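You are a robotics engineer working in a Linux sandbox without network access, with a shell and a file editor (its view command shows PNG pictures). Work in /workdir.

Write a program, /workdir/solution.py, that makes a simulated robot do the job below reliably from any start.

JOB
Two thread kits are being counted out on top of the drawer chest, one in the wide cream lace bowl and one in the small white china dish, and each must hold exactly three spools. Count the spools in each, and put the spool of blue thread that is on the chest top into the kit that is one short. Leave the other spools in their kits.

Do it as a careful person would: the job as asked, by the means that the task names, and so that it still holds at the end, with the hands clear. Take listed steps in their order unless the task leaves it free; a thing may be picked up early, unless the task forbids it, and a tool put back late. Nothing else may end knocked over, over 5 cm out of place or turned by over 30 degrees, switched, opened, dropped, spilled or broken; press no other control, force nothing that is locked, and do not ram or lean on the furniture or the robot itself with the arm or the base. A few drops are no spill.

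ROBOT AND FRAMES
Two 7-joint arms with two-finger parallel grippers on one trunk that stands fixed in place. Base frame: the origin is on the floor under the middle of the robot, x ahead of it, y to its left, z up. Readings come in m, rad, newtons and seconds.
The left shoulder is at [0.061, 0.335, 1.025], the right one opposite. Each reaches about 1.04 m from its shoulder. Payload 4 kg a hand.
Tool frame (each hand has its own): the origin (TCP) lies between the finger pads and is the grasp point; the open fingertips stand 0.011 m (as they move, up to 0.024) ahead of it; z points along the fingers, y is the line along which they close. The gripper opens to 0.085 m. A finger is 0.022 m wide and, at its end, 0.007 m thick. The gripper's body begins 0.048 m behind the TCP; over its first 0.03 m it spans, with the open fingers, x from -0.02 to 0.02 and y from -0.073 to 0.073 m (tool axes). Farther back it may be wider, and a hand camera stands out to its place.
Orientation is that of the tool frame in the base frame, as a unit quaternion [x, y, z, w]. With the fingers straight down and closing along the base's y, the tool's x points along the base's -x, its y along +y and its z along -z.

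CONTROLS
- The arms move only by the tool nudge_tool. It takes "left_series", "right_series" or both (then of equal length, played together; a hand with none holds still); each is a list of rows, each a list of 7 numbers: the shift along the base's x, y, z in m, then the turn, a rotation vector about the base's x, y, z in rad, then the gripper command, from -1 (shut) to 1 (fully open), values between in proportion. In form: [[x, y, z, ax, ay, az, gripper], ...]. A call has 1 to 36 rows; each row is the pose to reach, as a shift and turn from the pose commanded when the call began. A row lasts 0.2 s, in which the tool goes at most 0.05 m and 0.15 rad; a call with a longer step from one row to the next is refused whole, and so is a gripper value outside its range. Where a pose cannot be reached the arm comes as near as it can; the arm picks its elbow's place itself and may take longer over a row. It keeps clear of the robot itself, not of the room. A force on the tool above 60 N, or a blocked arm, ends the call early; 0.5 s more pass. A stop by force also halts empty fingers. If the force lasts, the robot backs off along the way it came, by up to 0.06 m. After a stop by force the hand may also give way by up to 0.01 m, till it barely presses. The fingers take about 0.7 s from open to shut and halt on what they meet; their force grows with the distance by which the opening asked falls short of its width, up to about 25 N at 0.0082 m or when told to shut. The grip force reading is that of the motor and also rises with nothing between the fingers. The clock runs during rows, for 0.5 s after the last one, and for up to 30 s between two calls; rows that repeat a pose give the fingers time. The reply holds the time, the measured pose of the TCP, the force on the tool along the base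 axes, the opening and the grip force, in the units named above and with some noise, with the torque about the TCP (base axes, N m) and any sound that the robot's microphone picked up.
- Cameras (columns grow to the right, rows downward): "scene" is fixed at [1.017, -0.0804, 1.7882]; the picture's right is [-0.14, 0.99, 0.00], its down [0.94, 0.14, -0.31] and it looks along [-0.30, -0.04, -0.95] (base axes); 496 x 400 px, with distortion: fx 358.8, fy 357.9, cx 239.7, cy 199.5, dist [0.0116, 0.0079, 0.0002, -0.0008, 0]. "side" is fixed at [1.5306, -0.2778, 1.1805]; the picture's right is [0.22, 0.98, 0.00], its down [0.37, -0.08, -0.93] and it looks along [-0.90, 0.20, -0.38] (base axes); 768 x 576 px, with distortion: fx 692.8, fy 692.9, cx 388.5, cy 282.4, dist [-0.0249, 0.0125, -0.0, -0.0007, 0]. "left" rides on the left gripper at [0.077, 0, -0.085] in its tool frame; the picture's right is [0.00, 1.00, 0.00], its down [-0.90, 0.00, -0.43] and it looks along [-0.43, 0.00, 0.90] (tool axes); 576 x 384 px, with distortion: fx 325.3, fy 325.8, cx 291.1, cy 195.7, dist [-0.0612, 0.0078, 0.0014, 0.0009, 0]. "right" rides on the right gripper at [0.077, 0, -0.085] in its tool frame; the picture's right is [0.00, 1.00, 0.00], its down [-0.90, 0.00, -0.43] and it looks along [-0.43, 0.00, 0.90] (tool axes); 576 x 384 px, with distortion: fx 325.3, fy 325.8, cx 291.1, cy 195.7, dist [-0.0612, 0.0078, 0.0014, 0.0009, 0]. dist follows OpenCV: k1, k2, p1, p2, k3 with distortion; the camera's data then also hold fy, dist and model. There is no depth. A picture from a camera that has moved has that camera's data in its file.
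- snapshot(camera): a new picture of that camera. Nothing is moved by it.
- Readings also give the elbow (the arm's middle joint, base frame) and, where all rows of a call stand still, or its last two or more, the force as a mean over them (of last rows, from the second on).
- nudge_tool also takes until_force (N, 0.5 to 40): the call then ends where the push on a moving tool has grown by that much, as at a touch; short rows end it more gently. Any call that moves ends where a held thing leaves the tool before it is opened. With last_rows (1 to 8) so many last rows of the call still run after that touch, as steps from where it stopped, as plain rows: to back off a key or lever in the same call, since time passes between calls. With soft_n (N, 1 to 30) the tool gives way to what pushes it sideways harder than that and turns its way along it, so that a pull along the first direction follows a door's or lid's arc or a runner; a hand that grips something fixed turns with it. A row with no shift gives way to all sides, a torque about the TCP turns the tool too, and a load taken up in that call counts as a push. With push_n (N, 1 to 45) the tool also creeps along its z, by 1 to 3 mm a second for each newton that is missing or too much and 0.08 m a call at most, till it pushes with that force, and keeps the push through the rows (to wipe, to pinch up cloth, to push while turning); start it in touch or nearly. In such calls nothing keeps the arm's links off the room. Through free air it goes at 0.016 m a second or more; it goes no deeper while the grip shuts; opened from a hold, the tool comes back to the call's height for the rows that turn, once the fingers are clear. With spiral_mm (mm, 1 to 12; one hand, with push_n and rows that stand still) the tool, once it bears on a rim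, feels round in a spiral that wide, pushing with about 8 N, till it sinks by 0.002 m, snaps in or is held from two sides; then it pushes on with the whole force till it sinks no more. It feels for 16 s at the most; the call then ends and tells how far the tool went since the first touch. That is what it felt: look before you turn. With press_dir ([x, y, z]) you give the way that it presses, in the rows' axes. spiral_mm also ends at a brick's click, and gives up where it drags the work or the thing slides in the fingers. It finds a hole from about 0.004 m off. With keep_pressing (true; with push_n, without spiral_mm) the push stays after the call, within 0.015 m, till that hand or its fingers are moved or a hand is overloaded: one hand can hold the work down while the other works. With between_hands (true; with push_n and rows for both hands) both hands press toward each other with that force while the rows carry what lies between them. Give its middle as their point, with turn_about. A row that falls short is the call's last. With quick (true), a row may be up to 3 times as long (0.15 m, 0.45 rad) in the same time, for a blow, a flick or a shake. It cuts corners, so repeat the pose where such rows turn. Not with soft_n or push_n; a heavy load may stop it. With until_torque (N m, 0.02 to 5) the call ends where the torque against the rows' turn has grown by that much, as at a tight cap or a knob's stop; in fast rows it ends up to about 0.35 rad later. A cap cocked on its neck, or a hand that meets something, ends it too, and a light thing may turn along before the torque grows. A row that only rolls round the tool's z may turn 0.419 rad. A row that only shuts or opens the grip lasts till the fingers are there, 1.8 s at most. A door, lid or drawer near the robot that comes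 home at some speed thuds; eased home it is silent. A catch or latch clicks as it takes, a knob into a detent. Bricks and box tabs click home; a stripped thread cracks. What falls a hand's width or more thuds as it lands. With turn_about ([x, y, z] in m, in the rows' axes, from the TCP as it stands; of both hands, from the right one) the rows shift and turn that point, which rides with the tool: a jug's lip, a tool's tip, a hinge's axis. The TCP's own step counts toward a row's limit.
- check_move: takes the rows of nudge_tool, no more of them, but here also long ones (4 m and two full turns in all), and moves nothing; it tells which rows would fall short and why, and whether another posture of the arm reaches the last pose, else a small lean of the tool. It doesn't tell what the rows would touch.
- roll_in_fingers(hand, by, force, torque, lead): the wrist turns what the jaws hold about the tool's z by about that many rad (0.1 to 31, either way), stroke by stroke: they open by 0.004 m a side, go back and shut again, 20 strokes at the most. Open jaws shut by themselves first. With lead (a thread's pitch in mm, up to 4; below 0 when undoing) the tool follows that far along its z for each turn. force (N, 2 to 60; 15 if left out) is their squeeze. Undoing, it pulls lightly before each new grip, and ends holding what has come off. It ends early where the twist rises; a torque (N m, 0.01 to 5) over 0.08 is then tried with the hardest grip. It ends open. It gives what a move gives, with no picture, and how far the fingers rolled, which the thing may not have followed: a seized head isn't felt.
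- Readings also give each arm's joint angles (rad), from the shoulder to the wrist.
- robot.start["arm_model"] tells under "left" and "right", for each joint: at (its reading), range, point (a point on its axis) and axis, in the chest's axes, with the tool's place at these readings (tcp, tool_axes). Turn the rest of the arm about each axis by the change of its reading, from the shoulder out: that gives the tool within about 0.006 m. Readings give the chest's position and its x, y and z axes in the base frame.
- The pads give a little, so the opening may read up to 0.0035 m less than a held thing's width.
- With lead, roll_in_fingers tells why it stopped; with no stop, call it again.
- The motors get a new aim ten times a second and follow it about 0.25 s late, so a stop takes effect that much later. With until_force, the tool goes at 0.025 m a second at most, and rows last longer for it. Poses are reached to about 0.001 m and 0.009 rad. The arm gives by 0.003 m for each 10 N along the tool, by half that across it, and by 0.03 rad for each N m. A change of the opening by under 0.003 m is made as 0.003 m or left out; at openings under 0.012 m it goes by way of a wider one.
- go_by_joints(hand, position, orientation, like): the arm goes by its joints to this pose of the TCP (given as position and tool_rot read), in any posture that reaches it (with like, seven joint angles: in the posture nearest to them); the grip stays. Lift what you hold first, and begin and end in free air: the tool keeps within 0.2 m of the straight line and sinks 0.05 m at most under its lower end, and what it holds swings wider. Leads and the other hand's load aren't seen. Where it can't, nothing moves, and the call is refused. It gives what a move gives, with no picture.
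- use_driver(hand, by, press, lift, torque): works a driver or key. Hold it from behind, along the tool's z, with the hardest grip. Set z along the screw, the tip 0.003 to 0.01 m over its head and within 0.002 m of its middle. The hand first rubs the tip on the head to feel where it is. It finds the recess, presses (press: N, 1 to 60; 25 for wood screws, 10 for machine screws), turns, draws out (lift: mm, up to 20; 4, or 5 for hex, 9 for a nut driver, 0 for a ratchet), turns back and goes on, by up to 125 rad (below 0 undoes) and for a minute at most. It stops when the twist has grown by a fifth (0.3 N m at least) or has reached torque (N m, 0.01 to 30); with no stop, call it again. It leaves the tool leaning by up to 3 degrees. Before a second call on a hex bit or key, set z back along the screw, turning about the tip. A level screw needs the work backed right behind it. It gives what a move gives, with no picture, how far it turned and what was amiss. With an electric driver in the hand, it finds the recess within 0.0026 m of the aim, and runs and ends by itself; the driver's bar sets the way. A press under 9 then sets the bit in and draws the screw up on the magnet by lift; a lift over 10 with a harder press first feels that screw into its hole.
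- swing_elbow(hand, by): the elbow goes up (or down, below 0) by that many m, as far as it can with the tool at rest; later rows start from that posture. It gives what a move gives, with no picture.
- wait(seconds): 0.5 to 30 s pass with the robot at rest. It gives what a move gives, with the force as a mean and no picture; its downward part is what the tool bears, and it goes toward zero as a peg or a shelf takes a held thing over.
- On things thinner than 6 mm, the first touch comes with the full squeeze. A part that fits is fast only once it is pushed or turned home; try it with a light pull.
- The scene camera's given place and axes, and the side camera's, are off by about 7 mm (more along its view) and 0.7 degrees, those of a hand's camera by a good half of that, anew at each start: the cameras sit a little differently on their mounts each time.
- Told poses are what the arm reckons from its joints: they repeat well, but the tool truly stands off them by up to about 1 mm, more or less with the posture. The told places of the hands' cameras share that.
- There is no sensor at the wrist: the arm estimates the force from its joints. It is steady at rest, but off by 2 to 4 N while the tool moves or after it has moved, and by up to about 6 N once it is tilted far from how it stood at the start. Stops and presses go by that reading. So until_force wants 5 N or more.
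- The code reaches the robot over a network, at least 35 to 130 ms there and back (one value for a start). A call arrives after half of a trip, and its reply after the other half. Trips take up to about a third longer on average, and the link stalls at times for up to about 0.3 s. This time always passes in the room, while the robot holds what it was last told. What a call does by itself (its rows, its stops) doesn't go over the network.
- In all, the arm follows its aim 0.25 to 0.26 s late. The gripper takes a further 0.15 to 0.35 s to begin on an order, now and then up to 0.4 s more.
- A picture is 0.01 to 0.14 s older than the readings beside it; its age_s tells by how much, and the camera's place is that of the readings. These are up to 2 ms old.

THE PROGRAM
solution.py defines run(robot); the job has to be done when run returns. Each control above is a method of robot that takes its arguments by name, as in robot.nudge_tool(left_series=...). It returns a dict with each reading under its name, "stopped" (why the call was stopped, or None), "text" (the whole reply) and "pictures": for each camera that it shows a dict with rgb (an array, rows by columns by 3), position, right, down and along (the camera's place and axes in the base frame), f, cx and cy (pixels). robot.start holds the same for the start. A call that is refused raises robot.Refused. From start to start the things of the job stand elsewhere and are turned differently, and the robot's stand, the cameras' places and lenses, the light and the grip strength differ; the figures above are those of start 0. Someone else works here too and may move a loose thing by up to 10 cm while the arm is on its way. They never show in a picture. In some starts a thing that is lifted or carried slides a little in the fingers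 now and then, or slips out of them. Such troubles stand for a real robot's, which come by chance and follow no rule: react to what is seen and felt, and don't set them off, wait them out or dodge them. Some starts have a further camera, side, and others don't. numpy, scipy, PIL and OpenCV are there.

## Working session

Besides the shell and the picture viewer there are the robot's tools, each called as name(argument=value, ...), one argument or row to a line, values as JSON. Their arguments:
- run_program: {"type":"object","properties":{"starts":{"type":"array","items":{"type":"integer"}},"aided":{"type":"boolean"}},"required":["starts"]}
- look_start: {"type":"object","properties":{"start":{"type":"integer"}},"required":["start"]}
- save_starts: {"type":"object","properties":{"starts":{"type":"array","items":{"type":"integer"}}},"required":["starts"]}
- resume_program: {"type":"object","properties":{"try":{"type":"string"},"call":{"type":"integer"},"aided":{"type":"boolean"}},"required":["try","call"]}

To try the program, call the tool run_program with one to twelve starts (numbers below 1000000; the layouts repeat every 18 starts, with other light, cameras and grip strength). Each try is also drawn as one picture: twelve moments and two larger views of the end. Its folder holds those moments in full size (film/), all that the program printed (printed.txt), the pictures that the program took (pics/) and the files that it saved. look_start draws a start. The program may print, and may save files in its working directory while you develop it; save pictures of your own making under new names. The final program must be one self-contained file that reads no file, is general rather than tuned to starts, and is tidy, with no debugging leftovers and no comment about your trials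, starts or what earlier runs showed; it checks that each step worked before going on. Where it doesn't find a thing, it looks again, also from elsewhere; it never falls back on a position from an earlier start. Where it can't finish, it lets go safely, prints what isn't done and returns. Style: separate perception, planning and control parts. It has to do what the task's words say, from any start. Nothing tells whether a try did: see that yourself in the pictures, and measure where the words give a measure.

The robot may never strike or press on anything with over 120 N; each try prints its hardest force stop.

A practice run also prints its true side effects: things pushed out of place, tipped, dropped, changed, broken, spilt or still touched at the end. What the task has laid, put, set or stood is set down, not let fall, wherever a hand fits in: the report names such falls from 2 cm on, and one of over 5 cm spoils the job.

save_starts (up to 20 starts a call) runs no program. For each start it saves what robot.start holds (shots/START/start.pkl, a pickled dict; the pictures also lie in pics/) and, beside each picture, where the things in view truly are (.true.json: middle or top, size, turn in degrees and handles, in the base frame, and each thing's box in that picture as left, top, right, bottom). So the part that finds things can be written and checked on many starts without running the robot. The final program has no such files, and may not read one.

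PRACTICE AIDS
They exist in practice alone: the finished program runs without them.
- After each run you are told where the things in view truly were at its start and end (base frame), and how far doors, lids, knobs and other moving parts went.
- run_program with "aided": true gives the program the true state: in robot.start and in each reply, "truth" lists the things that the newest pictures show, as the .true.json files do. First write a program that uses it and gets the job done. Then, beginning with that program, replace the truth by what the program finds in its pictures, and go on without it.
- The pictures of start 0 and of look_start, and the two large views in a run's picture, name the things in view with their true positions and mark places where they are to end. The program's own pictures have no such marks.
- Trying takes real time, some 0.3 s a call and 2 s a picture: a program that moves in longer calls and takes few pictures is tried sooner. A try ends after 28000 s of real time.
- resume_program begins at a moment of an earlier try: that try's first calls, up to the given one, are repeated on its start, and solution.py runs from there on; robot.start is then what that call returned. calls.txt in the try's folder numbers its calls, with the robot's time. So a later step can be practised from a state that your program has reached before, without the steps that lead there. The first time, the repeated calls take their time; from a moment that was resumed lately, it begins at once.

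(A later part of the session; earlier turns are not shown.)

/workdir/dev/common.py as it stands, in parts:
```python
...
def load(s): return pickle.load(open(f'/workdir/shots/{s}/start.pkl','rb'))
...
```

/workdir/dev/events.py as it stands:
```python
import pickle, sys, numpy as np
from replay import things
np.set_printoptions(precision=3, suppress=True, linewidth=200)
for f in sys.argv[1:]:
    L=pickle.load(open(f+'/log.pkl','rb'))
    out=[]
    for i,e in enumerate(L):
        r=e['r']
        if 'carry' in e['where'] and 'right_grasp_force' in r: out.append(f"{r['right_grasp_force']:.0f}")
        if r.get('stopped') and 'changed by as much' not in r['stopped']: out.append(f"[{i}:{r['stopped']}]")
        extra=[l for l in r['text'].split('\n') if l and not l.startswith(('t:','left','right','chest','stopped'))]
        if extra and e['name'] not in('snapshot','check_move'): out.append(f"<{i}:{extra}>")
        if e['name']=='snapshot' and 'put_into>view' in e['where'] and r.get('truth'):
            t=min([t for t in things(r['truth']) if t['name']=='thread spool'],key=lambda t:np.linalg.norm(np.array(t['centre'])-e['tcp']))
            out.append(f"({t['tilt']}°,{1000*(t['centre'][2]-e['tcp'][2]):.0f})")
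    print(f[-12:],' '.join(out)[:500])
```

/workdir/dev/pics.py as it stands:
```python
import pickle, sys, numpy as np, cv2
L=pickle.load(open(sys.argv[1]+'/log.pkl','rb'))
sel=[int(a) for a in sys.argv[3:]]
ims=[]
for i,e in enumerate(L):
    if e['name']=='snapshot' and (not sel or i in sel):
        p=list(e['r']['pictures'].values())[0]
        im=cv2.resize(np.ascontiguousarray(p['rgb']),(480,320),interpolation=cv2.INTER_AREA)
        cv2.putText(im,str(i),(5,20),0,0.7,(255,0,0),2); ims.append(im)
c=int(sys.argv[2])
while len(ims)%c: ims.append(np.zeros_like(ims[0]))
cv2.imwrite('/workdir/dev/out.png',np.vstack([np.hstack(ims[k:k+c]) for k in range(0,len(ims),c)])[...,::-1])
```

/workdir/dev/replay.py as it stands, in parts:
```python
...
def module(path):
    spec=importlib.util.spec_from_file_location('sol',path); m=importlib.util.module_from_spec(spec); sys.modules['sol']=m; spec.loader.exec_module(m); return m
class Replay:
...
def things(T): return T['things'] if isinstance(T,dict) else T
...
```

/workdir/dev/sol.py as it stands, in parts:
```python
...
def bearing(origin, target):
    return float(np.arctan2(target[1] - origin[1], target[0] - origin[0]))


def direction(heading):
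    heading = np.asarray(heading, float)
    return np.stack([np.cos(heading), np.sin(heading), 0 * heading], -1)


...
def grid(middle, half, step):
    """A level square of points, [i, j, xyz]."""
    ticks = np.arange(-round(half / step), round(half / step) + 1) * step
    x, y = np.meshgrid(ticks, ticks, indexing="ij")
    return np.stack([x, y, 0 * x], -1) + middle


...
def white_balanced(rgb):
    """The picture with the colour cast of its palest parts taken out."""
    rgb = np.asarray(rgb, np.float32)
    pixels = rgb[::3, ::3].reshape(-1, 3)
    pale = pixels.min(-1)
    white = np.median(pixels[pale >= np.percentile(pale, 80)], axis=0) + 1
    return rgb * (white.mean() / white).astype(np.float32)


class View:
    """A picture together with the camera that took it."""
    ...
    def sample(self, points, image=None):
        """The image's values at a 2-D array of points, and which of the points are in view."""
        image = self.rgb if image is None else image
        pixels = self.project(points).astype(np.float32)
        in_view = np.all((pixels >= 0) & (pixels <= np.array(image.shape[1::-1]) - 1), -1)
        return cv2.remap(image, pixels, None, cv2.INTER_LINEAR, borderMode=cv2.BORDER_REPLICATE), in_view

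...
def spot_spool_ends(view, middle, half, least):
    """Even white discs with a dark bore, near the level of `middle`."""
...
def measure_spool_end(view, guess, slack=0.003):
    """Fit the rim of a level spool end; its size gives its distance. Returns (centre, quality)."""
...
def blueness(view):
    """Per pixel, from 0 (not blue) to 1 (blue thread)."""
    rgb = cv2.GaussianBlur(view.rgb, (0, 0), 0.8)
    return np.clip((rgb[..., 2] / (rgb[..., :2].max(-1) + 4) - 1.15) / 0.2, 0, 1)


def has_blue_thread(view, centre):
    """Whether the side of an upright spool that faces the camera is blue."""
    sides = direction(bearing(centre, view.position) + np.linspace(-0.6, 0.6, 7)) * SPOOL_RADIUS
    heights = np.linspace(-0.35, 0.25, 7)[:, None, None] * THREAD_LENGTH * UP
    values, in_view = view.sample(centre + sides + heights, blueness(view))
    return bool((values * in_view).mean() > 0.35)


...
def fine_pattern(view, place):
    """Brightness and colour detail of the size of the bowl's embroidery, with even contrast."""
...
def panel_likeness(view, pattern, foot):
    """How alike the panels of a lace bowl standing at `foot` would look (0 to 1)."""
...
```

run_program(
  starts=[10,11,12,13,14,15,16,17,18,19,20,21],
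  aided=true,
)

```text
start 10: the program ran to its end; ended at 66 s after 33 calls; force stops 0; side effects: none; picture: runs/008_start10/film.png
truly, at the start (base frame, m): thread spool middle [0.646, -0.208, 0.787], turned -38.0 degrees; lace bowl middle [0.934, -0.184, 0.778], turned -33.0 degrees; wrought easel middle [0.737, 0.108, 0.887], turned -17.0 degrees; tumbler ruler middle [0.73, 0.095, 0.859], turned -17.0 degrees; thread spool middle [0.796, -0.364, 0.796], turned -44.0 degrees; large lace snowflake middle [0.515, -0.063, 0.763], turned -33.0 degrees; thread spool middle [0.806, -0.332, 0.796], turned -46.0 degrees; bead dish middle [0.81, -0.35, 0.779], turned -45.0 degrees; thread spool middle [0.828, -0.354, 0.795], turned -45.0 degrees; small lace snowflake middle [0.616, -0.098, 0.763], turned -40.0 degrees; christmas stocking middle [0.75, -0.184, 0.762], its own corners [[0.596, -0.013, 0.763], [0.776, -0.378, 0.762], [0.838, -0.015, 0.763], [0.685, 0.012, 0.764]], 100% lying open; quilted placemat middle [0.709, 0.041, 0.761], its own corners [[0.458, -0.002, 0.762], [0.825, -0.169, 0.762], [0.966, 0.093, 0.762], [0.59, 0.251, 0.762]], 100% lying open
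truly, at the end (base frame, m): thread spool middle [0.917, -0.201, 0.789], turned -37.0 degrees; lace bowl middle [0.934, -0.184, 0.778], turned -33.0 degrees; thread spool middle [0.796, -0.364, 0.796], turned -44.0 degrees; thread spool middle [0.806, -0.332, 0.796], turned -46.0 degrees; small lace snowflake middle [0.616, -0.098, 0.763], turned -40.0 degrees; bead dish middle [0.81, -0.35, 0.779], turned -45.0 degrees; thread spool middle [0.828, -0.354, 0.795], turned -45.0 degrees; christmas stocking middle [0.75, -0.184, 0.762], its own corners [[0.596, -0.013, 0.763], [0.776, -0.378, 0.762], [0.838, -0.015, 0.763], [0.685, 0.012, 0.764]], 100% lying open; large lace snowflake middle [0.515, -0.063, 0.763], turned -33.0 degrees
truly, parts that move: top chest drawer slides from 0 (shut) to 344 (open) mm: 0 at the start, 0 to 0 on the way, 0 at the end; second chest drawer slides from 0 (shut) to 344 (open) mm: 0 at the start, 0 to 0 on the way, 0 at the end; third chest drawer slides from 0 (shut) to 344 (open) mm: 0 at the start, 0 to 0 on the way, 0 at the end
Counted 2 in the lace bowl, 3 in the china dish.
Done: the blue spool stands in the lace bowl, and each kit holds 3 spools.

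start 11: the program ran to its end; ended at 107 s after 54 calls; force stops 0; side effects: none; picture: runs/008_start11/film.png
truly, at the start (base frame, m): thread spool middle [0.612, -0.073, 0.787], turned 136.0 degrees; lace bowl middle [0.899, -0.078, 0.778], turned -33.0 degrees; large lace snowflake middle [0.48, 0.043, 0.763], turned -33.0 degrees; tumbler ruler middle [0.695, 0.201, 0.859], turned -17.0 degrees; wrought easel middle [0.702, 0.213, 0.887], turned -17.0 degrees; small lace snowflake middle [0.58, 0.008, 0.763], turned -40.0 degrees; quilted placemat middle [0.674, 0.147, 0.761], its own corners [[0.422, 0.104, 0.762], [0.79, -0.064, 0.762], [0.931, 0.199, 0.762], [0.554, 0.357, 0.762]], 100% lying open; christmas stocking middle [0.715, -0.078, 0.762], its own corners [[0.561, 0.093, 0.763], [0.74, -0.272, 0.762], [0.803, 0.09, 0.763], [0.649, 0.118, 0.764]], 100% lying open
truly, at the end (base frame, m): thread spool middle [0.885, -0.097, 0.789], turned 132.0 degrees; lace bowl middle [0.899, -0.078, 0.778], turned -33.0 degrees; thread spool middle [0.76, -0.258, 0.796], turned -44.0 degrees; thread spool middle [0.77, -0.227, 0.796], turned -43.0 degrees; thread spool middle [0.793, -0.249, 0.795], turned -45.0 degrees; bead dish middle [0.774, -0.244, 0.779], turned -45.0 degrees; wrought easel middle [0.702, 0.213, 0.887], turned -17.0 degrees; christmas stocking middle [0.715, -0.078, 0.762], its own corners [[0.561, 0.093, 0.763], [0.74, -0.272, 0.762], [0.803, 0.09, 0.763], [0.649, 0.118, 0.764]], 100% lying open; tumbler ruler middle [0.695, 0.201, 0.859], turned -17.0 degrees
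truly, parts that move: top chest drawer slides from 0 (shut) to 344 (open) mm: 0 at the start, 0 to 0 on the way, 0 at the end; second chest drawer slides from 0 (shut) to 344 (open) mm: 0 at the start, 0 to 0 on the way, 0 at the end; third chest drawer slides from 0 (shut) to 344 (open) mm: 0 at the start, 0 to 0 on the way, 0 at the end
Counted 2 in the lace bowl, 3 in the china dish.
The lace bowl is not where it was; looking again.
Done: the blue spool stands in the lace bowl, and each kit holds 3 spools.

start 12: the program ran to its end; ended at 67 s after 33 calls; force stops 0; side effects: none; picture: runs/008_start12/film.png
truly, at the start (base frame, m): thread spool middle [0.611, -0.082, 0.787], turned -32.0 degrees; lace bowl middle [0.899, -0.078, 0.778], turned -33.0 degrees; wrought easel middle [0.702, 0.214, 0.887], turned -17.0 degrees; tumbler ruler middle [0.695, 0.201, 0.859], turned -17.0 degrees; large lace snowflake middle [0.48, 0.043, 0.763], turned -33.0 degrees; quilted placemat middle [0.674, 0.147, 0.761], its own corners [[0.422, 0.104, 0.762], [0.79, -0.063, 0.762], [0.931, 0.199, 0.762], [0.554, 0.357, 0.762]], 100% lying open; small lace snowflake middle [0.58, 0.008, 0.763], turned -40.0 degrees; thread spool middle [0.761, -0.258, 0.796], turned -44.0 degrees; thread spool middle [0.77, -0.226, 0.796], turned -46.0 degrees; bead dish middle [0.774, -0.244, 0.779], turned -45.0 degrees; thread spool middle [0.793, -0.248, 0.795], turned -45.0 degrees; christmas stocking middle [0.715, -0.078, 0.762], its own corners [[0.561, 0.093, 0.763], [0.74, -0.272, 0.762], [0.803, 0.091, 0.763], [0.649, 0.118, 0.764]], 100% lying open; top chest drawer middle [0.663, -0.001, 0.684], slid to 0.0 (shut 0.0, open 0.344)
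truly, at the end (base frame, m): thread spool middle [0.886, -0.097, 0.789], turned -36.0 degrees; lace bowl middle [0.899, -0.078, 0.778], turned -33.0 degrees; thread spool middle [0.761, -0.258, 0.796], turned -44.0 degrees; thread spool middle [0.77, -0.226, 0.796], turned -46.0 degrees; thread spool middle [0.793, -0.248, 0.795], turned -45.0 degrees; bead dish middle [0.774, -0.244, 0.779], turned -45.0 degrees; wrought easel middle [0.702, 0.214, 0.887], turned -17.0 degrees; christmas stocking middle [0.715, -0.078, 0.762], its own corners [[0.561, 0.093, 0.763], [0.74, -0.272, 0.762], [0.803, 0.091, 0.763], [0.649, 0.118, 0.764]], 100% lying open; tumbler ruler middle [0.695, 0.201, 0.859], turned -17.0 degrees
truly, parts that move: top chest drawer slides from 0 (shut) to 344 (open) mm: 0 at the start, 0 to 0 on the way, 0 at the end; second chest drawer slides from 0 (shut) to 344 (open) mm: 0 at the start, 0 to 0 on the way, 0 at the end; third chest drawer slides from 0 (shut) to 344 (open) mm: 0 at the start, 0 to 0 on the way, 0 at the end
Counted 2 in the lace bowl, 3 in the china dish.
Done: the blue spool stands in the lace bowl, and each kit holds 3 spools.

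start 13: the program ran to its end; ended at 67 s after 33 calls; force stops 0; side effects: none; picture: runs/008_start13/film.png
truly, at the start (base frame, m): thread spool middle [0.622, -0.082, 0.787], turned 137.0 degrees; lace bowl middle [0.97, -0.078, 0.778], turned -33.0 degrees; large lace snowflake middle [0.551, 0.043, 0.763], turned -33.0 degrees; tumbler ruler middle [0.765, 0.201, 0.859], turned -17.0 degrees; wrought easel middle [0.773, 0.214, 0.887], turned -17.0 degrees; small lace snowflake middle [0.651, 0.008, 0.763], turned -40.0 degrees; quilted placemat middle [0.745, 0.147, 0.761], its own corners [[0.493, 0.104, 0.762], [0.861, -0.063, 0.762], [1.001, 0.199, 0.762], [0.625, 0.357, 0.762]], 100% lying open; thread spool middle [0.831, -0.257, 0.796], turned -44.0 degrees; thread spool middle [0.841, -0.226, 0.796], turned -46.0 degrees
truly, at the end (base frame, m): thread spool middle [0.95, -0.097, 0.789], turned 124.0 degrees; lace bowl middle [0.97, -0.078, 0.778], turned -33.0 degrees; thread spool middle [0.831, -0.257, 0.796], turned -44.0 degrees; thread spool middle [0.841, -0.226, 0.796], turned -46.0 degrees; bead dish middle [0.845, -0.244, 0.779], turned -45.0 degrees; thread spool middle [0.864, -0.248, 0.795], turned -45.0 degrees
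truly, parts that move: top chest drawer slides from 0 (shut) to 344 (open) mm: 0 at the start, 0 to 0 on the way, 0 at the end; second chest drawer slides from 0 (shut) to 344 (open) mm: 0 at the start, 0 to 0 on the way, 0 at the end; third chest drawer slides from 0 (shut) to 344 (open) mm: 0 at the start, 0 to 0 on the way, 0 at the end
Counted 2 in the lace bowl, 3 in the china dish.
Done: the blue spool stands in the lace bowl, and each kit holds 3 spools.

start 14: the program ran to its end; ended at 77 s after 38 calls; force stops 0; side effects: none; picture: runs/008_start14/film.png
truly, at the start (base frame, m): thread spool middle [0.6, -0.12, 0.787], turned 45.0 degrees; lace bowl middle [0.934, -0.113, 0.778], turned -33.0 degrees; large lace snowflake middle [0.515, 0.008, 0.763], turned -33.0 degrees; small lace snowflake middle [0.615, -0.027, 0.763], turned -40.0 degrees; tumbler ruler middle [0.73, 0.166, 0.859], turned -17.0 degrees; wrought easel middle [0.737, 0.178, 0.887], turned -17.0 degrees; quilted placemat middle [0.709, 0.112, 0.761], its own corners [[0.458, 0.069, 0.762], [0.825, -0.099, 0.762], [0.966, 0.164, 0.762], [0.59, 0.322, 0.762]], 100% lying open; thread spool middle [0.796, -0.293, 0.796], turned -44.0 degrees; christmas stocking middle [0.75, -0.113, 0.762], its own corners [[0.596, 0.058, 0.763], [0.776, -0.307, 0.762], [0.838, 0.055, 0.763], [0.685, 0.083, 0.764]], 100% lying open; top chest drawer middle [0.698, -0.036, 0.684], slid to 0.0 (shut 0.0, open 0.344); thread spool middle [0.806, -0.261, 0.796], turned -45.0 degrees
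truly, at the end (base frame, m): thread spool middle [0.918, -0.13, 0.789], turned 47.0 degrees; lace bowl middle [0.934, -0.113, 0.778], turned -33.0 degrees; thread spool middle [0.796, -0.293, 0.796], turned -44.0 degrees; thread spool middle [0.806, -0.261, 0.796], turned -45.0 degrees; bead dish middle [0.81, -0.279, 0.779], turned -45.0 degrees; thread spool middle [0.828, -0.284, 0.795], turned -45.0 degrees; christmas stocking middle [0.75, -0.113, 0.762], its own corners [[0.596, 0.058, 0.763], [0.776, -0.307, 0.762], [0.838, 0.055, 0.763], [0.685, 0.083, 0.764]], 100% lying open; small lace snowflake middle [0.615, -0.027, 0.763], turned -40.0 degrees
truly, parts that move: top chest drawer slides from 0 (shut) to 344 (open) mm: 0 at the start, 0 to 0 on the way, 0 at the end; second chest drawer slides from 0 (shut) to 344 (open) mm: 0 at the start, 0 to 0 on the way, 0 at the end; third chest drawer slides from 0 (shut) to 344 (open) mm: 0 at the start, 0 to 0 on the way, 0 at the end
Counted 2 in the lace bowl, 3 in the china dish.
The blue spool is not where it was; looking again.
Done: the blue spool stands in the lace bowl, and each kit holds 3 spools.

start 15: the program ran to its end; ended at 67 s after 32 calls; force stops 0; side effects: none; picture: runs/008_start15/film.png
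truly, at the start (base frame, m): thread spool middle [0.534, -0.066, 0.787], turned 82.0 degrees; lace bowl middle [0.899, -0.078, 0.778], turned -33.0 degrees; large lace snowflake middle [0.48, 0.043, 0.763], turned -33.0 degrees; tumbler ruler middle [0.695, 0.201, 0.859], turned -17.0 degrees; wrought easel middle [0.702, 0.213, 0.887], turned -17.0 degrees; small lace snowflake middle [0.58, 0.008, 0.763], turned -40.0 degrees; quilted placemat middle [0.674, 0.147, 0.761], its own corners [[0.422, 0.104, 0.762], [0.79, -0.064, 0.762], [0.931, 0.199, 0.762], [0.554, 0.357, 0.762]], 100% lying open; christmas stocking middle [0.715, -0.078, 0.762], its own corners [[0.561, 0.093, 0.763], [0.74, -0.272, 0.762], [0.803, 0.09, 0.763], [0.649, 0.118, 0.764]], 100% lying open
truly, at the end (base frame, m): thread spool middle [0.885, -0.096, 0.789], turned 64.0 degrees; lace bowl middle [0.899, -0.078, 0.778], turned -33.0 degrees; thread spool middle [0.76, -0.258, 0.796], turned -44.0 degrees; thread spool middle [0.77, -0.226, 0.796], turned -46.0 degrees; thread spool middle [0.793, -0.249, 0.795], turned -45.0 degrees; bead dish middle [0.774, -0.244, 0.779], turned -45.0 degrees; wrought easel middle [0.702, 0.213, 0.887], turned -17.0 degrees; christmas stocking middle [0.715, -0.078, 0.762], its own corners [[0.561, 0.093, 0.763], [0.74, -0.272, 0.762], [0.803, 0.09, 0.763], [0.649, 0.118, 0.764]], 100% lying open; tumbler ruler middle [0.695, 0.201, 0.859], turned -17.0 degrees
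truly, parts that move: top chest drawer slides from 0 (shut) to 344 (open) mm: 0 at the start, 0 to 0 on the way, 0 at the end; second chest drawer slides from 0 (shut) to 344 (open) mm: 0 at the start, 0 to 0 on the way, 0 at the end; third chest drawer slides from 0 (shut) to 344 (open) mm: 0 at the start, 0 to 0 on the way, 0 at the end
Counted 2 in the lace bowl, 3 in the china dish.
Done: the blue spool stands in the lace bowl, and each kit holds 3 spools.

start 16: the program ran to its end; ended at 61 s after 32 calls; force stops 0; side effects: none; picture: runs/008_start16/film.png
truly, at the start (base frame, m): thread spool middle [0.484, -0.104, 0.787], turned 27.0 degrees; lace bowl middle [0.864, -0.113, 0.778], turned -33.0 degrees; wrought easel middle [0.667, 0.178, 0.887], turned -17.0 degrees; tumbler ruler middle [0.659, 0.166, 0.859], turned -17.0 degrees; quilted placemat middle [0.638, 0.112, 0.761], its own corners [[0.387, 0.069, 0.762], [0.755, -0.099, 0.762], [0.895, 0.164, 0.762], [0.519, 0.322, 0.762]], 100% lying open; large lace snowflake middle [0.445, 0.008, 0.763], turned -33.0 degrees; small lace snowflake middle [0.545, -0.027, 0.763], turned -40.0 degrees; thread spool middle [0.725, -0.293, 0.796], turned -44.0 degrees; thread spool middle [0.735, -0.261, 0.796], turned -46.0 degrees; thread spool middle [0.758, -0.284, 0.795], turned -45.0 degrees; bead dish middle [0.739, -0.279, 0.779], turned -45.0 degrees; christmas stocking middle [0.68, -0.114, 0.762], its own corners [[0.526, 0.058, 0.763], [0.705, -0.307, 0.762], [0.767, 0.055, 0.763], [0.614, 0.082, 0.764]], 100% lying open; top chest drawer middle [0.627, -0.036, 0.684], slid to 0.0 (shut 0.0, open 0.344)
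truly, at the end (base frame, m): thread spool middle [0.848, -0.129, 0.789], turned -2.0 degrees; lace bowl middle [0.864, -0.113, 0.778], turned -33.0 degrees; thread spool middle [0.725, -0.293, 0.796], turned -44.0 degrees; thread spool middle [0.735, -0.261, 0.796], turned -46.0 degrees; thread spool middle [0.758, -0.284, 0.795], turned -45.0 degrees; bead dish middle [0.739, -0.279, 0.779], turned -45.0 degrees; christmas stocking middle [0.68, -0.114, 0.762], its own corners [[0.526, 0.058, 0.763], [0.705, -0.307, 0.762], [0.767, 0.055, 0.763], [0.614, 0.082, 0.764]], 100% lying open; wrought easel middle [0.667, 0.178, 0.887], turned -17.0 degrees; small lace snowflake middle [0.545, -0.027, 0.763], turned -40.0 degrees; tumbler ruler middle [0.659, 0.166, 0.859], turned -17.0 degrees
truly, parts that move: top chest drawer slides from 0 (shut) to 344 (open) mm: 0 at the start, 0 to 0 on the way, 0 at the end; second chest drawer slides from 0 (shut) to 344 (open) mm: 0 at the start, 0 to 0 on the way, 0 at the end; third chest drawer slides from 0 (shut) to 344 (open) mm: 0 at the start, 0 to 0 on the way, 0 at the end
Counted 2 in the lace bowl, 3 in the china dish.
Done: the blue spool stands in the lace bowl, and each kit holds 3 spools.

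start 17: the program ran to its end; ended at 67 s after 33 calls; force stops 0; side effects: none; picture: runs/008_start17/film.png
truly, at the start (base frame, m): thread spool middle [0.553, -0.086, 0.787], turned 59.0 degrees; lace bowl middle [0.899, -0.078, 0.778], turned -33.0 degrees; large lace snowflake middle [0.48, 0.043, 0.763], turned -33.0 degrees; tumbler ruler middle [0.695, 0.201, 0.859], turned -17.0 degrees; wrought easel middle [0.702, 0.214, 0.887], turned -17.0 degrees; small lace snowflake middle [0.58, 0.008, 0.763], turned -40.0 degrees; thread spool middle [0.761, -0.258, 0.796], turned -44.0 degrees; quilted placemat middle [0.674, 0.147, 0.761], its own corners [[0.422, 0.104, 0.762], [0.79, -0.063, 0.762], [0.931, 0.199, 0.762], [0.554, 0.357, 0.762]], 100% lying open; thread spool middle [0.77, -0.226, 0.796], turned -46.0 degrees; bead dish middle [0.774, -0.244, 0.779], turned -45.0 degrees; thread spool middle [0.793, -0.248, 0.795], turned -45.0 degrees; christmas stocking middle [0.715, -0.078, 0.762], its own corners [[0.561, 0.093, 0.763], [0.74, -0.272, 0.761], [0.803, 0.091, 0.763], [0.649, 0.118, 0.764]], 100% lying open
truly, at the end (base frame, m): thread spool middle [0.88, -0.096, 0.789], turned 39.0 degrees; lace bowl middle [0.899, -0.078, 0.778], turned -33.0 degrees; thread spool middle [0.761, -0.258, 0.796], turned -44.0 degrees; thread spool middle [0.77, -0.226, 0.796], turned -46.0 degrees; thread spool middle [0.793, -0.248, 0.795], turned -45.0 degrees; bead dish middle [0.774, -0.244, 0.779], turned -45.0 degrees; wrought easel middle [0.702, 0.214, 0.887], turned -17.0 degrees; christmas stocking middle [0.715, -0.078, 0.762], its own corners [[0.561, 0.093, 0.763], [0.74, -0.272, 0.761], [0.803, 0.091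, 0.763], [0.649, 0.118, 0.764]], 100% lying open; tumbler ruler middle [0.695, 0.201, 0.859], turned -17.0 degrees
truly, parts that move: top chest drawer slides from 0 (shut) to 344 (open) mm: 0 at the start, 0 to 0 on the way, 0 at the end; second chest drawer slides from 0 (shut) to 344 (open) mm: 0 at the start, 0 to 0 on the way, 0 at the end; third chest drawer slides from 0 (shut) to 344 (open) mm: 0 at the start, 0 to 0 on the way, 0 at the end
Counted 2 in the lace bowl, 3 in the china dish.
Done: the blue spool stands in the lace bowl, and each kit holds 3 spools.

start 18: the program ran to its end; ended at 65 s after 33 calls; force stops 0; side effects: none; picture: runs/008_start18/film.png
truly, at the start (base frame, m): thread spool middle [0.645, -0.104, 0.787], turned 121.0 degrees; lace bowl middle [0.934, -0.042, 0.778], turned -33.0 degrees; large lace snowflake middle [0.515, 0.078, 0.763], turned -33.0 degrees; small lace snowflake middle [0.615, 0.044, 0.763], turned -40.0 degrees; tumbler ruler middle [0.73, 0.237, 0.859], turned -17.0 degrees; wrought easel middle [0.737, 0.249, 0.887], turned -17.0 degrees; thread spool middle [0.796, -0.222, 0.796], turned -44.0 degrees; thread spool middle [0.806, -0.191, 0.796], turned -45.0 degrees; bead dish middle [0.81, -0.208, 0.779], turned -45.0 degrees; quilted placemat middle [0.709, 0.182, 0.761], its own corners [[0.457, 0.14, 0.762], [0.825, -0.028, 0.762], [0.966, 0.235, 0.762], [0.59, 0.392, 0.762]], 100% lying open; thread spool middle [0.829, -0.213, 0.795], turned -45.0 degrees
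truly, at the end (base frame, m): thread spool middle [0.917, -0.058, 0.789], turned 116.0 degrees; lace bowl middle [0.934, -0.042, 0.778], turned -33.0 degrees; thread spool middle [0.796, -0.222, 0.796], turned -44.0 degrees; thread spool middle [0.806, -0.191, 0.796], turned -45.0 degrees; thread spool middle [0.829, -0.213, 0.795], turned -45.0 degrees; bead dish middle [0.81, -0.208, 0.779], turned -45.0 degrees; wrought easel middle [0.737, 0.249, 0.887], turned -17.0 degrees
truly, parts that move: top chest drawer slides from 0 (shut) to 344 (open) mm: 0 at the start, 0 to 0 on the way, 0 at the end; second chest drawer slides from 0 (shut) to 344 (open) mm: 0 at the start, 0 to 0 on the way, 0 at the end; third chest drawer slides from 0 (shut) to 344 (open) mm: 0 at the start, 0 to 0 on the way, 0 at the end
Counted 2 in the lace bowl, 3 in the china dish.
Done: the blue spool stands in the lace bowl, and each kit holds 3 spools.

start 19: the program ran to its end; ended at 67 s after 33 calls; force stops 0; side effects: none; picture: runs/008_start19/film.png
truly, at the start (base frame, m): thread spool middle [0.561, -0.09, 0.787], turned -160.0 degrees; lace bowl middle [0.899, -0.078, 0.778], turned -33.0 degrees; large lace snowflake middle [0.48, 0.043, 0.763], turned -33.0 degrees; tumbler ruler middle [0.695, 0.201, 0.859], turned -17.0 degrees; small lace snowflake middle [0.58, 0.008, 0.763], turned -40.0 degrees; wrought easel middle [0.702, 0.214, 0.887], turned -17.0 degrees; quilted placemat middle [0.674, 0.147, 0.761], its own corners [[0.422, 0.104, 0.762], [0.79, -0.063, 0.762], [0.931, 0.199, 0.762], [0.554, 0.357, 0.762]], 100% lying open; thread spool middle [0.761, -0.258, 0.796], turned -44.0 degrees; thread spool middle [0.771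, -0.226, 0.796], turned -46.0 degrees; bead dish middle [0.774, -0.244, 0.779], turned -45.0 degrees; thread spool middle [0.793, -0.248, 0.795], turned -45.0 degrees; christmas stocking middle [0.715, -0.078, 0.762], its own corners [[0.561, 0.093, 0.763], [0.74, -0.272, 0.762], [0.803, 0.091, 0.763], [0.649, 0.118, 0.764]], 100% lying open
truly, at the end (base frame, m): thread spool middle [0.882, -0.093, 0.789], turned -170.0 degrees; lace bowl middle [0.899, -0.078, 0.778], turned -33.0 degrees; thread spool middle [0.761, -0.258, 0.796], turned -44.0 degrees; thread spool middle [0.771, -0.226, 0.796], turned -46.0 degrees; thread spool middle [0.793, -0.248, 0.795], turned -45.0 degrees; bead dish middle [0.774, -0.244, 0.779], turned -45.0 degrees; wrought easel middle [0.702, 0.214, 0.887], turned -17.0 degrees; christmas stocking middle [0.715, -0.078, 0.762], its own corners [[0.561, 0.093, 0.763], [0.74, -0.272, 0.762], [0.803, 0.091, 0.763], [0.649, 0.118, 0.764]], 100% lying open; tumbler ruler middle [0.695, 0.201, 0.859], turned -17.0 degrees
truly, parts that move: top chest drawer slides from 0 (shut) to 344 (open) mm: 0 at the start, 0 to 0 on the way, 0 at the end; second chest drawer slides from 0 (shut) to 344 (open) mm: 0 at the start, 0 to 0 on the way, 0 at the end; third chest drawer slides from 0 (shut) to 344 (open) mm: 0 at the start, 0 to 0 on the way, 0 at the end
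Counted 2 in the lace bowl, 3 in the china dish.
Done: the blue spool stands in the lace bowl, and each kit holds 3 spools.

start 20: the program ran to its end; ended at 64 s after 33 calls; force stops 0; side effects: none; picture: runs/008_start20/film.png
truly, at the start (base frame, m): thread spool middle [0.653, -0.049, 0.787], turned -124.0 degrees; lace bowl middle [0.934, -0.042, 0.778], turned -33.0 degrees; thread spool middle [0.796, -0.222, 0.796], turned -44.0 degrees; thread spool middle [0.806, -0.191, 0.796], turned -46.0 degrees; large lace snowflake middle [0.515, 0.078, 0.763], turned -33.0 degrees; bead dish middle [0.81, -0.208, 0.779], turned -45.0 degrees; thread spool middle [0.829, -0.213, 0.795], turned -45.0 degrees; tumbler ruler middle [0.73, 0.237, 0.859], turned -17.0 degrees; wrought easel middle [0.737, 0.249, 0.887], turned -17.0 degrees; small lace snowflake middle [0.615, 0.044, 0.763], turned -40.0 degrees; christmas stocking middle [0.75, -0.043, 0.762], its own corners [[0.596, 0.128, 0.763], [0.776, -0.237, 0.762], [0.838, 0.126, 0.763], [0.685, 0.153, 0.764]], 100% lying open
truly, at the end (base frame, m): thread spool middle [0.916, -0.058, 0.789], turned -121.0 degrees; lace bowl middle [0.934, -0.042, 0.778], turned -33.0 degrees; thread spool middle [0.796, -0.222, 0.796], turned -44.0 degrees; thread spool middle [0.806, -0.191, 0.796], turned -46.0 degrees; thread spool middle [0.829, -0.213, 0.795], turned -45.0 degrees; bead dish middle [0.81, -0.208, 0.779], turned -45.0 degrees; wrought easel middle [0.737, 0.249, 0.887], turned -17.0 degrees
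truly, parts that move: top chest drawer slides from 0 (shut) to 344 (open) mm: 0 at the start, 0 to 0 on the way, 0 at the end; second chest drawer slides from 0 (shut) to 344 (open) mm: 0 at the start, 0 to 0 on the way, 0 at the end; third chest drawer slides from 0 (shut) to 344 (open) mm: 0 at the start, 0 to 0 on the way, 0 at the end
Counted 2 in the lace bowl, 3 in the china dish.
Done: the blue spool stands in the lace bowl, and each kit holds 3 spools.

start 21: the program ran to its end; ended at 65 s after 33 calls; force stops 0; side effects: none; picture: runs/008_start21/film.png
truly, at the start (base frame, m): thread spool middle [0.513, -0.068, 0.787], turned -25.0 degrees; lace bowl middle [0.899, -0.078, 0.778], turned -33.0 degrees; tumbler ruler middle [0.695, 0.201, 0.859], turned -17.0 degrees; wrought easel middle [0.702, 0.214, 0.887], turned -17.0 degrees; large lace snowflake middle [0.48, 0.043, 0.763], turned -33.0 degrees; quilted placemat middle [0.674, 0.147, 0.761], its own corners [[0.422, 0.104, 0.762], [0.79, -0.063, 0.762], [0.931, 0.199, 0.762], [0.554, 0.357, 0.762]], 100% lying open; small lace snowflake middle [0.58, 0.008, 0.763], turned -40.0 degrees; thread spool middle [0.761, -0.258, 0.796], turned -44.0 degrees; thread spool middle [0.771, -0.226, 0.796], turned -46.0 degrees; bead dish middle [0.774, -0.244, 0.779], turned -45.0 degrees; thread spool middle [0.793, -0.248, 0.795], turned -45.0 degrees; christmas stocking middle [0.715, -0.078, 0.762], its own corners [[0.561, 0.093, 0.763], [0.74, -0.272, 0.762], [0.803, 0.091, 0.763], [0.649, 0.118, 0.764]], 100% lying open; top chest drawer middle [0.663, -0.001, 0.684], slid to 0.0 (shut 0.0, open 0.344)
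truly, at the end (base frame, m): thread spool middle [0.883, -0.094, 0.789], turned -54.0 degrees; lace bowl middle [0.899, -0.078, 0.778], turned -33.0 degrees; thread spool middle [0.761, -0.258, 0.796], turned -44.0 degrees; thread spool middle [0.771, -0.226, 0.796], turned -46.0 degrees; thread spool middle [0.793, -0.248, 0.795], turned -45.0 degrees; bead dish middle [0.774, -0.244, 0.779], turned -45.0 degrees; wrought easel middle [0.702, 0.214, 0.887], turned -17.0 degrees; christmas stocking middle [0.715, -0.078, 0.762], its own corners [[0.561, 0.093, 0.763], [0.74, -0.272, 0.762], [0.803, 0.091, 0.763], [0.649, 0.118, 0.764]], 100% lying open; tumbler ruler middle [0.695, 0.201, 0.859], turned -17.0 degrees
truly, parts that move: top chest drawer slides from 0 (shut) to 344 (open) mm: 0 at the start, 0 to 0 on the way, 0 at the end; second chest drawer slides from 0 (shut) to 344 (open) mm: 0 at the start, 0 to 0 on the way, 0 at the end; third chest drawer slides from 0 (shut) to 344 (open) mm: 0 at the start, 0 to 0 on the way, 0 at the end
Counted 2 in the lace bowl, 3 in the china dish.
Done: the blue spool stands in the lace bowl, and each kit holds 3 spools.
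```

```bash
cd /workdir && python3 dev/events.py runs/008_start*; python3 dev/replay.py runs/008_start11 runs/008_start14 | grep -v "china" | sed 's/lace bowl/B/g; s/err mm//g; s/  */ /g' | head -50;  python3 dev/pics.py runs/008_start11 3 17 19 38 && cp dev/out.png dev/o1.png && python3 dev/pics.py runs/008_start14 3 7 9 12 && python3 -c "
import cv2,numpy as np
cv2.imwrite('dev/out.png',np.vstack([cv2.imread('dev/o1.png'),cv2.imread('dev/out.png')]))"
```

```text
/008_start10 26 (0°,-14) 25 (0°,-14) 26 (0°,-15) 26 (0°,-14) 26
/008_start11 33 (0°,-14) 33 (0°,-14) 32 (0°,-13) 33 32 32 (0°,-14) 33 (0°,-13) 33 (0°,-13) 33 (0°,-14) 33
/008_start12 34 (0°,-15) 33 (0°,-15) 34 (0°,-16) 34 (0°,-16) 34
/008_start13 41 (0°,-14) 41 (0°,-15) 41 (0°,-14) 41 (0°,-14) 42
/008_start14 29 (0°,-13) 30 (0°,-14) 29 (0°,-13) 30 (0°,-14) 30
/008_start15 32 (0°,-16) 32 (0°,-16) 32 (0°,-16) 32 (0°,-16) 32
/008_start16 43 (0°,-15) 43 (0°,-19) 43 (1°,-18) 43 (1°,-18) 43
/008_start17 25 (0°,-14) 25 (0°,-14) 25 (0°,-14) 25 (0°,-15) 25
/008_start18 38 (2°,-16) 39 (2°,-16) 39 (4°,-17) 39 (4°,-17) 40
/008_start19 36 (0°,-14) 36 (0°,-14) 36 (0°,-14) 36 (0°,-14) 35
/008_start20 31 (0°,-16) 31 (1°,-15) 31 (1°,-16) 31 (1°,-15) 31
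/008_start21 36 (0°,-14) 36 (0°,-15) 35 (0°,-15) 36 (0°,-16) 36
== runs/008_start11
6 B 2 [-1.9 -0.5] top 0.7683
8 blue True [-2.5 0.2 3.3] top 0.7634
10 blue True [-5.2 -3.7 6.7] top 0.7667
16 hold [-0.0063 0. 0.0165] [ 0.4 0.2 -0.1] top 0.7606
18 hold [-0.0067 0. 0.0166] [ 0.1 0.8 -0.4] top 0.7606
18 B 2 [-3.9 0.5] top 0.761
20 hold [-0.0067 0. 0.0166] [ 0.6 -0. -0.8] top 0.761
The B is not where it was; looking again.
29 blue True [-1. 0.5 1. ] top 0.761
31 blue True [-1.4 0.1 1.5] top 0.7615
37 hold [-0.0048 0. 0.017 ] [ 0.6 -0. -0.6] top 0.7594
39 hold [-0.0044 0. 0.0164] [ 0.3 -0.1 -0.7] top 0.7594
39 B 2 [-1.9 1.5] top 0.7594
41 hold [-0.0047 0. 0.0169] [-0.1 0.6 -1.1] top 0.7594
41 B 2 [-1.9 -0.5] top 0.7594
43 hold [-0.0048 0. 0.0166] [ 0.5 0.1 -0.8] top 0.7594
49 blue True [ 0.4 1. -0.6] top 0.7594
53 B 3 [-0.9 -0.5] top 0.7598
Done: the blue spool stands in the B, and each kit holds 3 spools.
mount [-0.0008 0.0032 -0.0044]
== runs/008_start14
6 B 2 [-1.3 -2.1] top 0.7634
8 blue True [ 0.9 -1.8 -3.2] top 0.7568
The blue spool is not where it was; looking again.
13 blue True [ 0.7 -1.4 -3.4] top 0.7566
15 blue True [ 2.2 0.6 -3.3] top 0.7567
21 hold [-0.0051 0. 0.0163] [ 0.9 0.5 -1.4] top 0.7583
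23 hold [-0.0049 0. 0.0162] [ 0.9 0.7 -0.6] top 0.7583
23 B 2 [-1.3 -2.1] top 0.7584
25 hold [-0.0051 0. 0.0162] [ 0.6 1. -1. ] top 0.7584
25 B 2 [-0.3 -1.1] top 0.7589
27 hold [-0.0053 0. 0.016 ] [ 1.2 0.9 -0.8] top 0.7589
33 blue True [-0.5 -2.1 -1.2] top 0.7588
37 B 3 [-1.3 -2.1] top 0.7589
Done: the blue spool stands in the B, and each kit holds 3 spools.
mount [ 0.0054 -0.0044 -0.005 ]
```

View /workdir/dev/out.png

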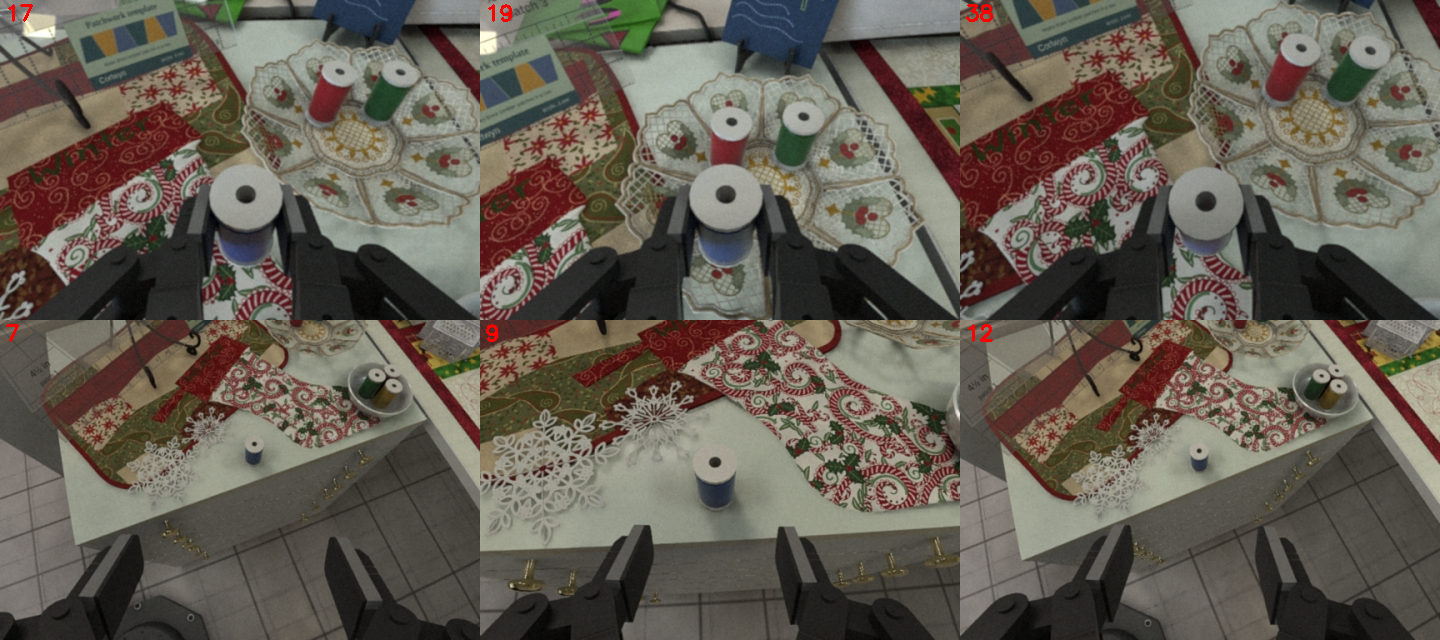

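```bash
cd /workdir && cat > dev/t9.py <<'EOF'
import sys; sys.path.insert(0,'dev')
from replay import *
S=module('dev/sol.py')
rb=Replay('runs/008_start14')
v=S.View(rb.L[9]['r']['pictures']['right'],[0.0054,-0.0044,-0.005])
c=np.array([0.6,-0.12,0.787])
print(S.spot_spool_ends(v,c+[0,0,0.027],0.13,3.0))
print(S.measure_spool_end(v,c+[0,0,0.027]), S.has_blue_thread(v,c))
sides = S.direction(S.bearing(c, v.position) + np.linspace(-0.6, 0.6, 3)) * 0.015
heights = np.linspace(-0.35, 0.25, 4)[:, None, None] * 0.045 * S.UP
print(v.sample(c+sides+heights)[0].round(), v.sample(c+sides+heights,S.blueness(v))[0])
rb=Replay('runs/008_start11')
v=S.View(rb.L[19]['r']['pictures']['right'],[-0.0008,0.0032,-0.0044])
f=np.array([0.899,-0.078,0.761]); pat=S.fine_pattern(v,f)
print(max(S.panel_likeness(v,pat,p) for p in S.grid(f,0.005,0.001).reshape(-1,3)))
EOF
python3 dev/t9.py
```

```text
[array([ 0.6015, -0.12  ,  0.814 ])]
(array([ 0.6022, -0.1192,  0.8104]), 0.4136166572570801) False
[[[76. 76. 84.]
  [39. 42. 49.]
  [42. 45. 57.]]

 [[57. 61. 75.]
  [34. 38. 52.]
  [45. 51. 66.]]

 [[56. 60. 74.]
  [36. 40. 56.]
  [41. 48. 63.]]

 [[53. 57. 72.]
  [38. 45. 62.]
  [41. 48. 64.]]] [[0.     0.     0.0164]
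 [0.0235 0.3015 0.2284]
 [0.0458 0.5952 0.3607]
 [0.0957 0.5697 0.4574]]
0.1565760268387606
```

```bash
cd /workdir && cat > dev/moved.py <<'EOF'
import pickle, sys, os, numpy as np
from replay import things
for f in sys.argv[1:]:
    L=pickle.load(open(f+'/log.pkl','rb')); first={}; out={}
    seq=[(-1,pickle.load(open(f+'/start.pkl','rb')))] if os.path.exists(f+'/start.pkl') else []
    seq+=[(i,e['r']) for i,e in enumerate(L) if e['name']=='snapshot']
    grasp=next((i for i,e in enumerate(L) if e['where'].endswith('take>set_opening')),99)
    for i,r in seq:
        for t in things(r.get('truth') or []):
            n=t['name']
            if n=='thread spool':
                if i>grasp or t['centre'][2]>0.792: continue
            first.setdefault(n,t['centre'])
            d=np.linalg.norm(np.subtract(t['centre'],first[n]))
            if d>0.003 and n not in out: out[n]=(i,round(d,3))
    if out: print(f,out)
EOF
python3 dev/moved.py runs/007* runs/008*
```

```text
runs/007_start1 {'thread spool': (3, np.float64(0.338))}
runs/007_start2 {'thread spool': (3, np.float64(0.282))}
runs/007_start3 {'thread spool': (3, np.float64(0.384))}
runs/007_start4 {'thread spool': (3, np.float64(0.359))}
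runs/007_start5 {'thread spool': (3, np.float64(0.363))}
runs/007_start6 {'thread spool': (3, np.float64(0.35))}
runs/007_start7 {'thread spool': (3, np.float64(0.339))}
runs/007_start8 {'thread spool': (3, np.float64(0.364))}
runs/008_start10 {'thread spool': (3, np.float64(0.292))}
runs/008_start11 {'thread spool': (3, np.float64(0.285))}
runs/008_start12 {'thread spool': (3, np.float64(0.288))}
runs/008_start13 {'thread spool': (3, np.float64(0.347))}
runs/008_start14 {'thread spool': (3, np.float64(0.335))}
runs/008_start15 {'thread spool': (3, np.float64(0.363))}
runs/008_start16 {'thread spool': (3, np.float64(0.378))}
runs/008_start17 {'thread spool': (3, np.float64(0.346))}
runs/008_start18 {'thread spool': (3, np.float64(0.303))}
runs/008_start19 {'thread spool': (3, np.float64(0.338))}
runs/008_start20 {'thread spool': (3, np.float64(0.282))}
runs/008_start21 {'thread spool': (3, np.float64(0.384))}
```

```bash
cd /workdir && sed -i "s/if i>grasp or t\['centre'\]\[2\]>0.792: continue/if i>grasp or t['centre'][2]>0.792 or t['centre'][0]>0.8: continue/" dev/moved.py && python3 dev/moved.py runs/007* runs/008*; cat > dev/t10.py <<'EOF'
# blue ratio statistics on the true blue spool, and on the other spools
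import sys,glob; sys.path.insert(0,'dev')
from replay import *
import cv2
S=module('dev/sol.py')
B=[];O=[]
for f in sorted(glob.glob('runs/00[78]*')):
    rb=Replay(f)
    for i,e in enumerate(rb.L):
        if e['name']!='snapshot' or 'put_into>view' in e['where'] or 'centre_on' in e['where']: continue
        v=S.View(e['r']['pictures']['right'])
        rgb=cv2.GaussianBlur(v.rgb,(0,0),0.8); ratio=rgb[...,2]/(rgb[...,:2].max(-1)+4)
        bowl=np.array([t for t in things(rb.start['truth']) if t['name']=='lace bowl'][0]['centre'])
        for t in things(e['r']['truth']):
            if t['name']!='thread spool': continue
            c=np.array(t['centre']); rel=c-bowl
            blue=c[0]<0.7 or (np.linalg.norm(rel[:2]-[-0.016,-0.018])<0.01)
            sides = S.direction(S.bearing(c, v.position) + np.linspace(-0.6, 0.6, 7)) * 0.015
            h=np.linspace(-0.35,0.25,7)[:,None,None]*0.045*S.UP
            val,iv=v.sample(c+sides+h,ratio)
            if iv.all(): (B if blue else O).append((np.median(val),np.percentile(val,75),f[-7:],i))
B.sort(); O.sort()
print(len(B),[(round(a,2),round(b,2),c,d) for a,b,c,d in B[:8]],np.median([b[0] for b in B])); print(len(O),[(round(a,2),round(b,2),c,d) for a,b,c,d in O[-6:]])
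EOF
python3 dev/t10.py | sed 's/np.float32//g'
```

```text
109 [((0.68), (0.76), 'start12', 5), ((0.85), (0.89), 'start11', 5), ((0.9), (0.93), 'start18', 5), ((1.0), (1.16), 'start19', 29), ((1.0), (1.26), 'start12', 29), ((1.05), (1.29), 'start12', 7), ((1.05), (1.37), 'start12', 27), ((1.08), (1.25), 'start19', 7)] 1.418005
421 [((1.0), (1.0), '_start4', 26), ((1.0), (1.01), '_start6', 27), ((1.01), (1.01), '_start6', 27), ((1.01), (1.02), 'start17', 27), ((1.01), (1.02), 'start18', 27), ((1.02), (1.04), 'start11', 50)]
```

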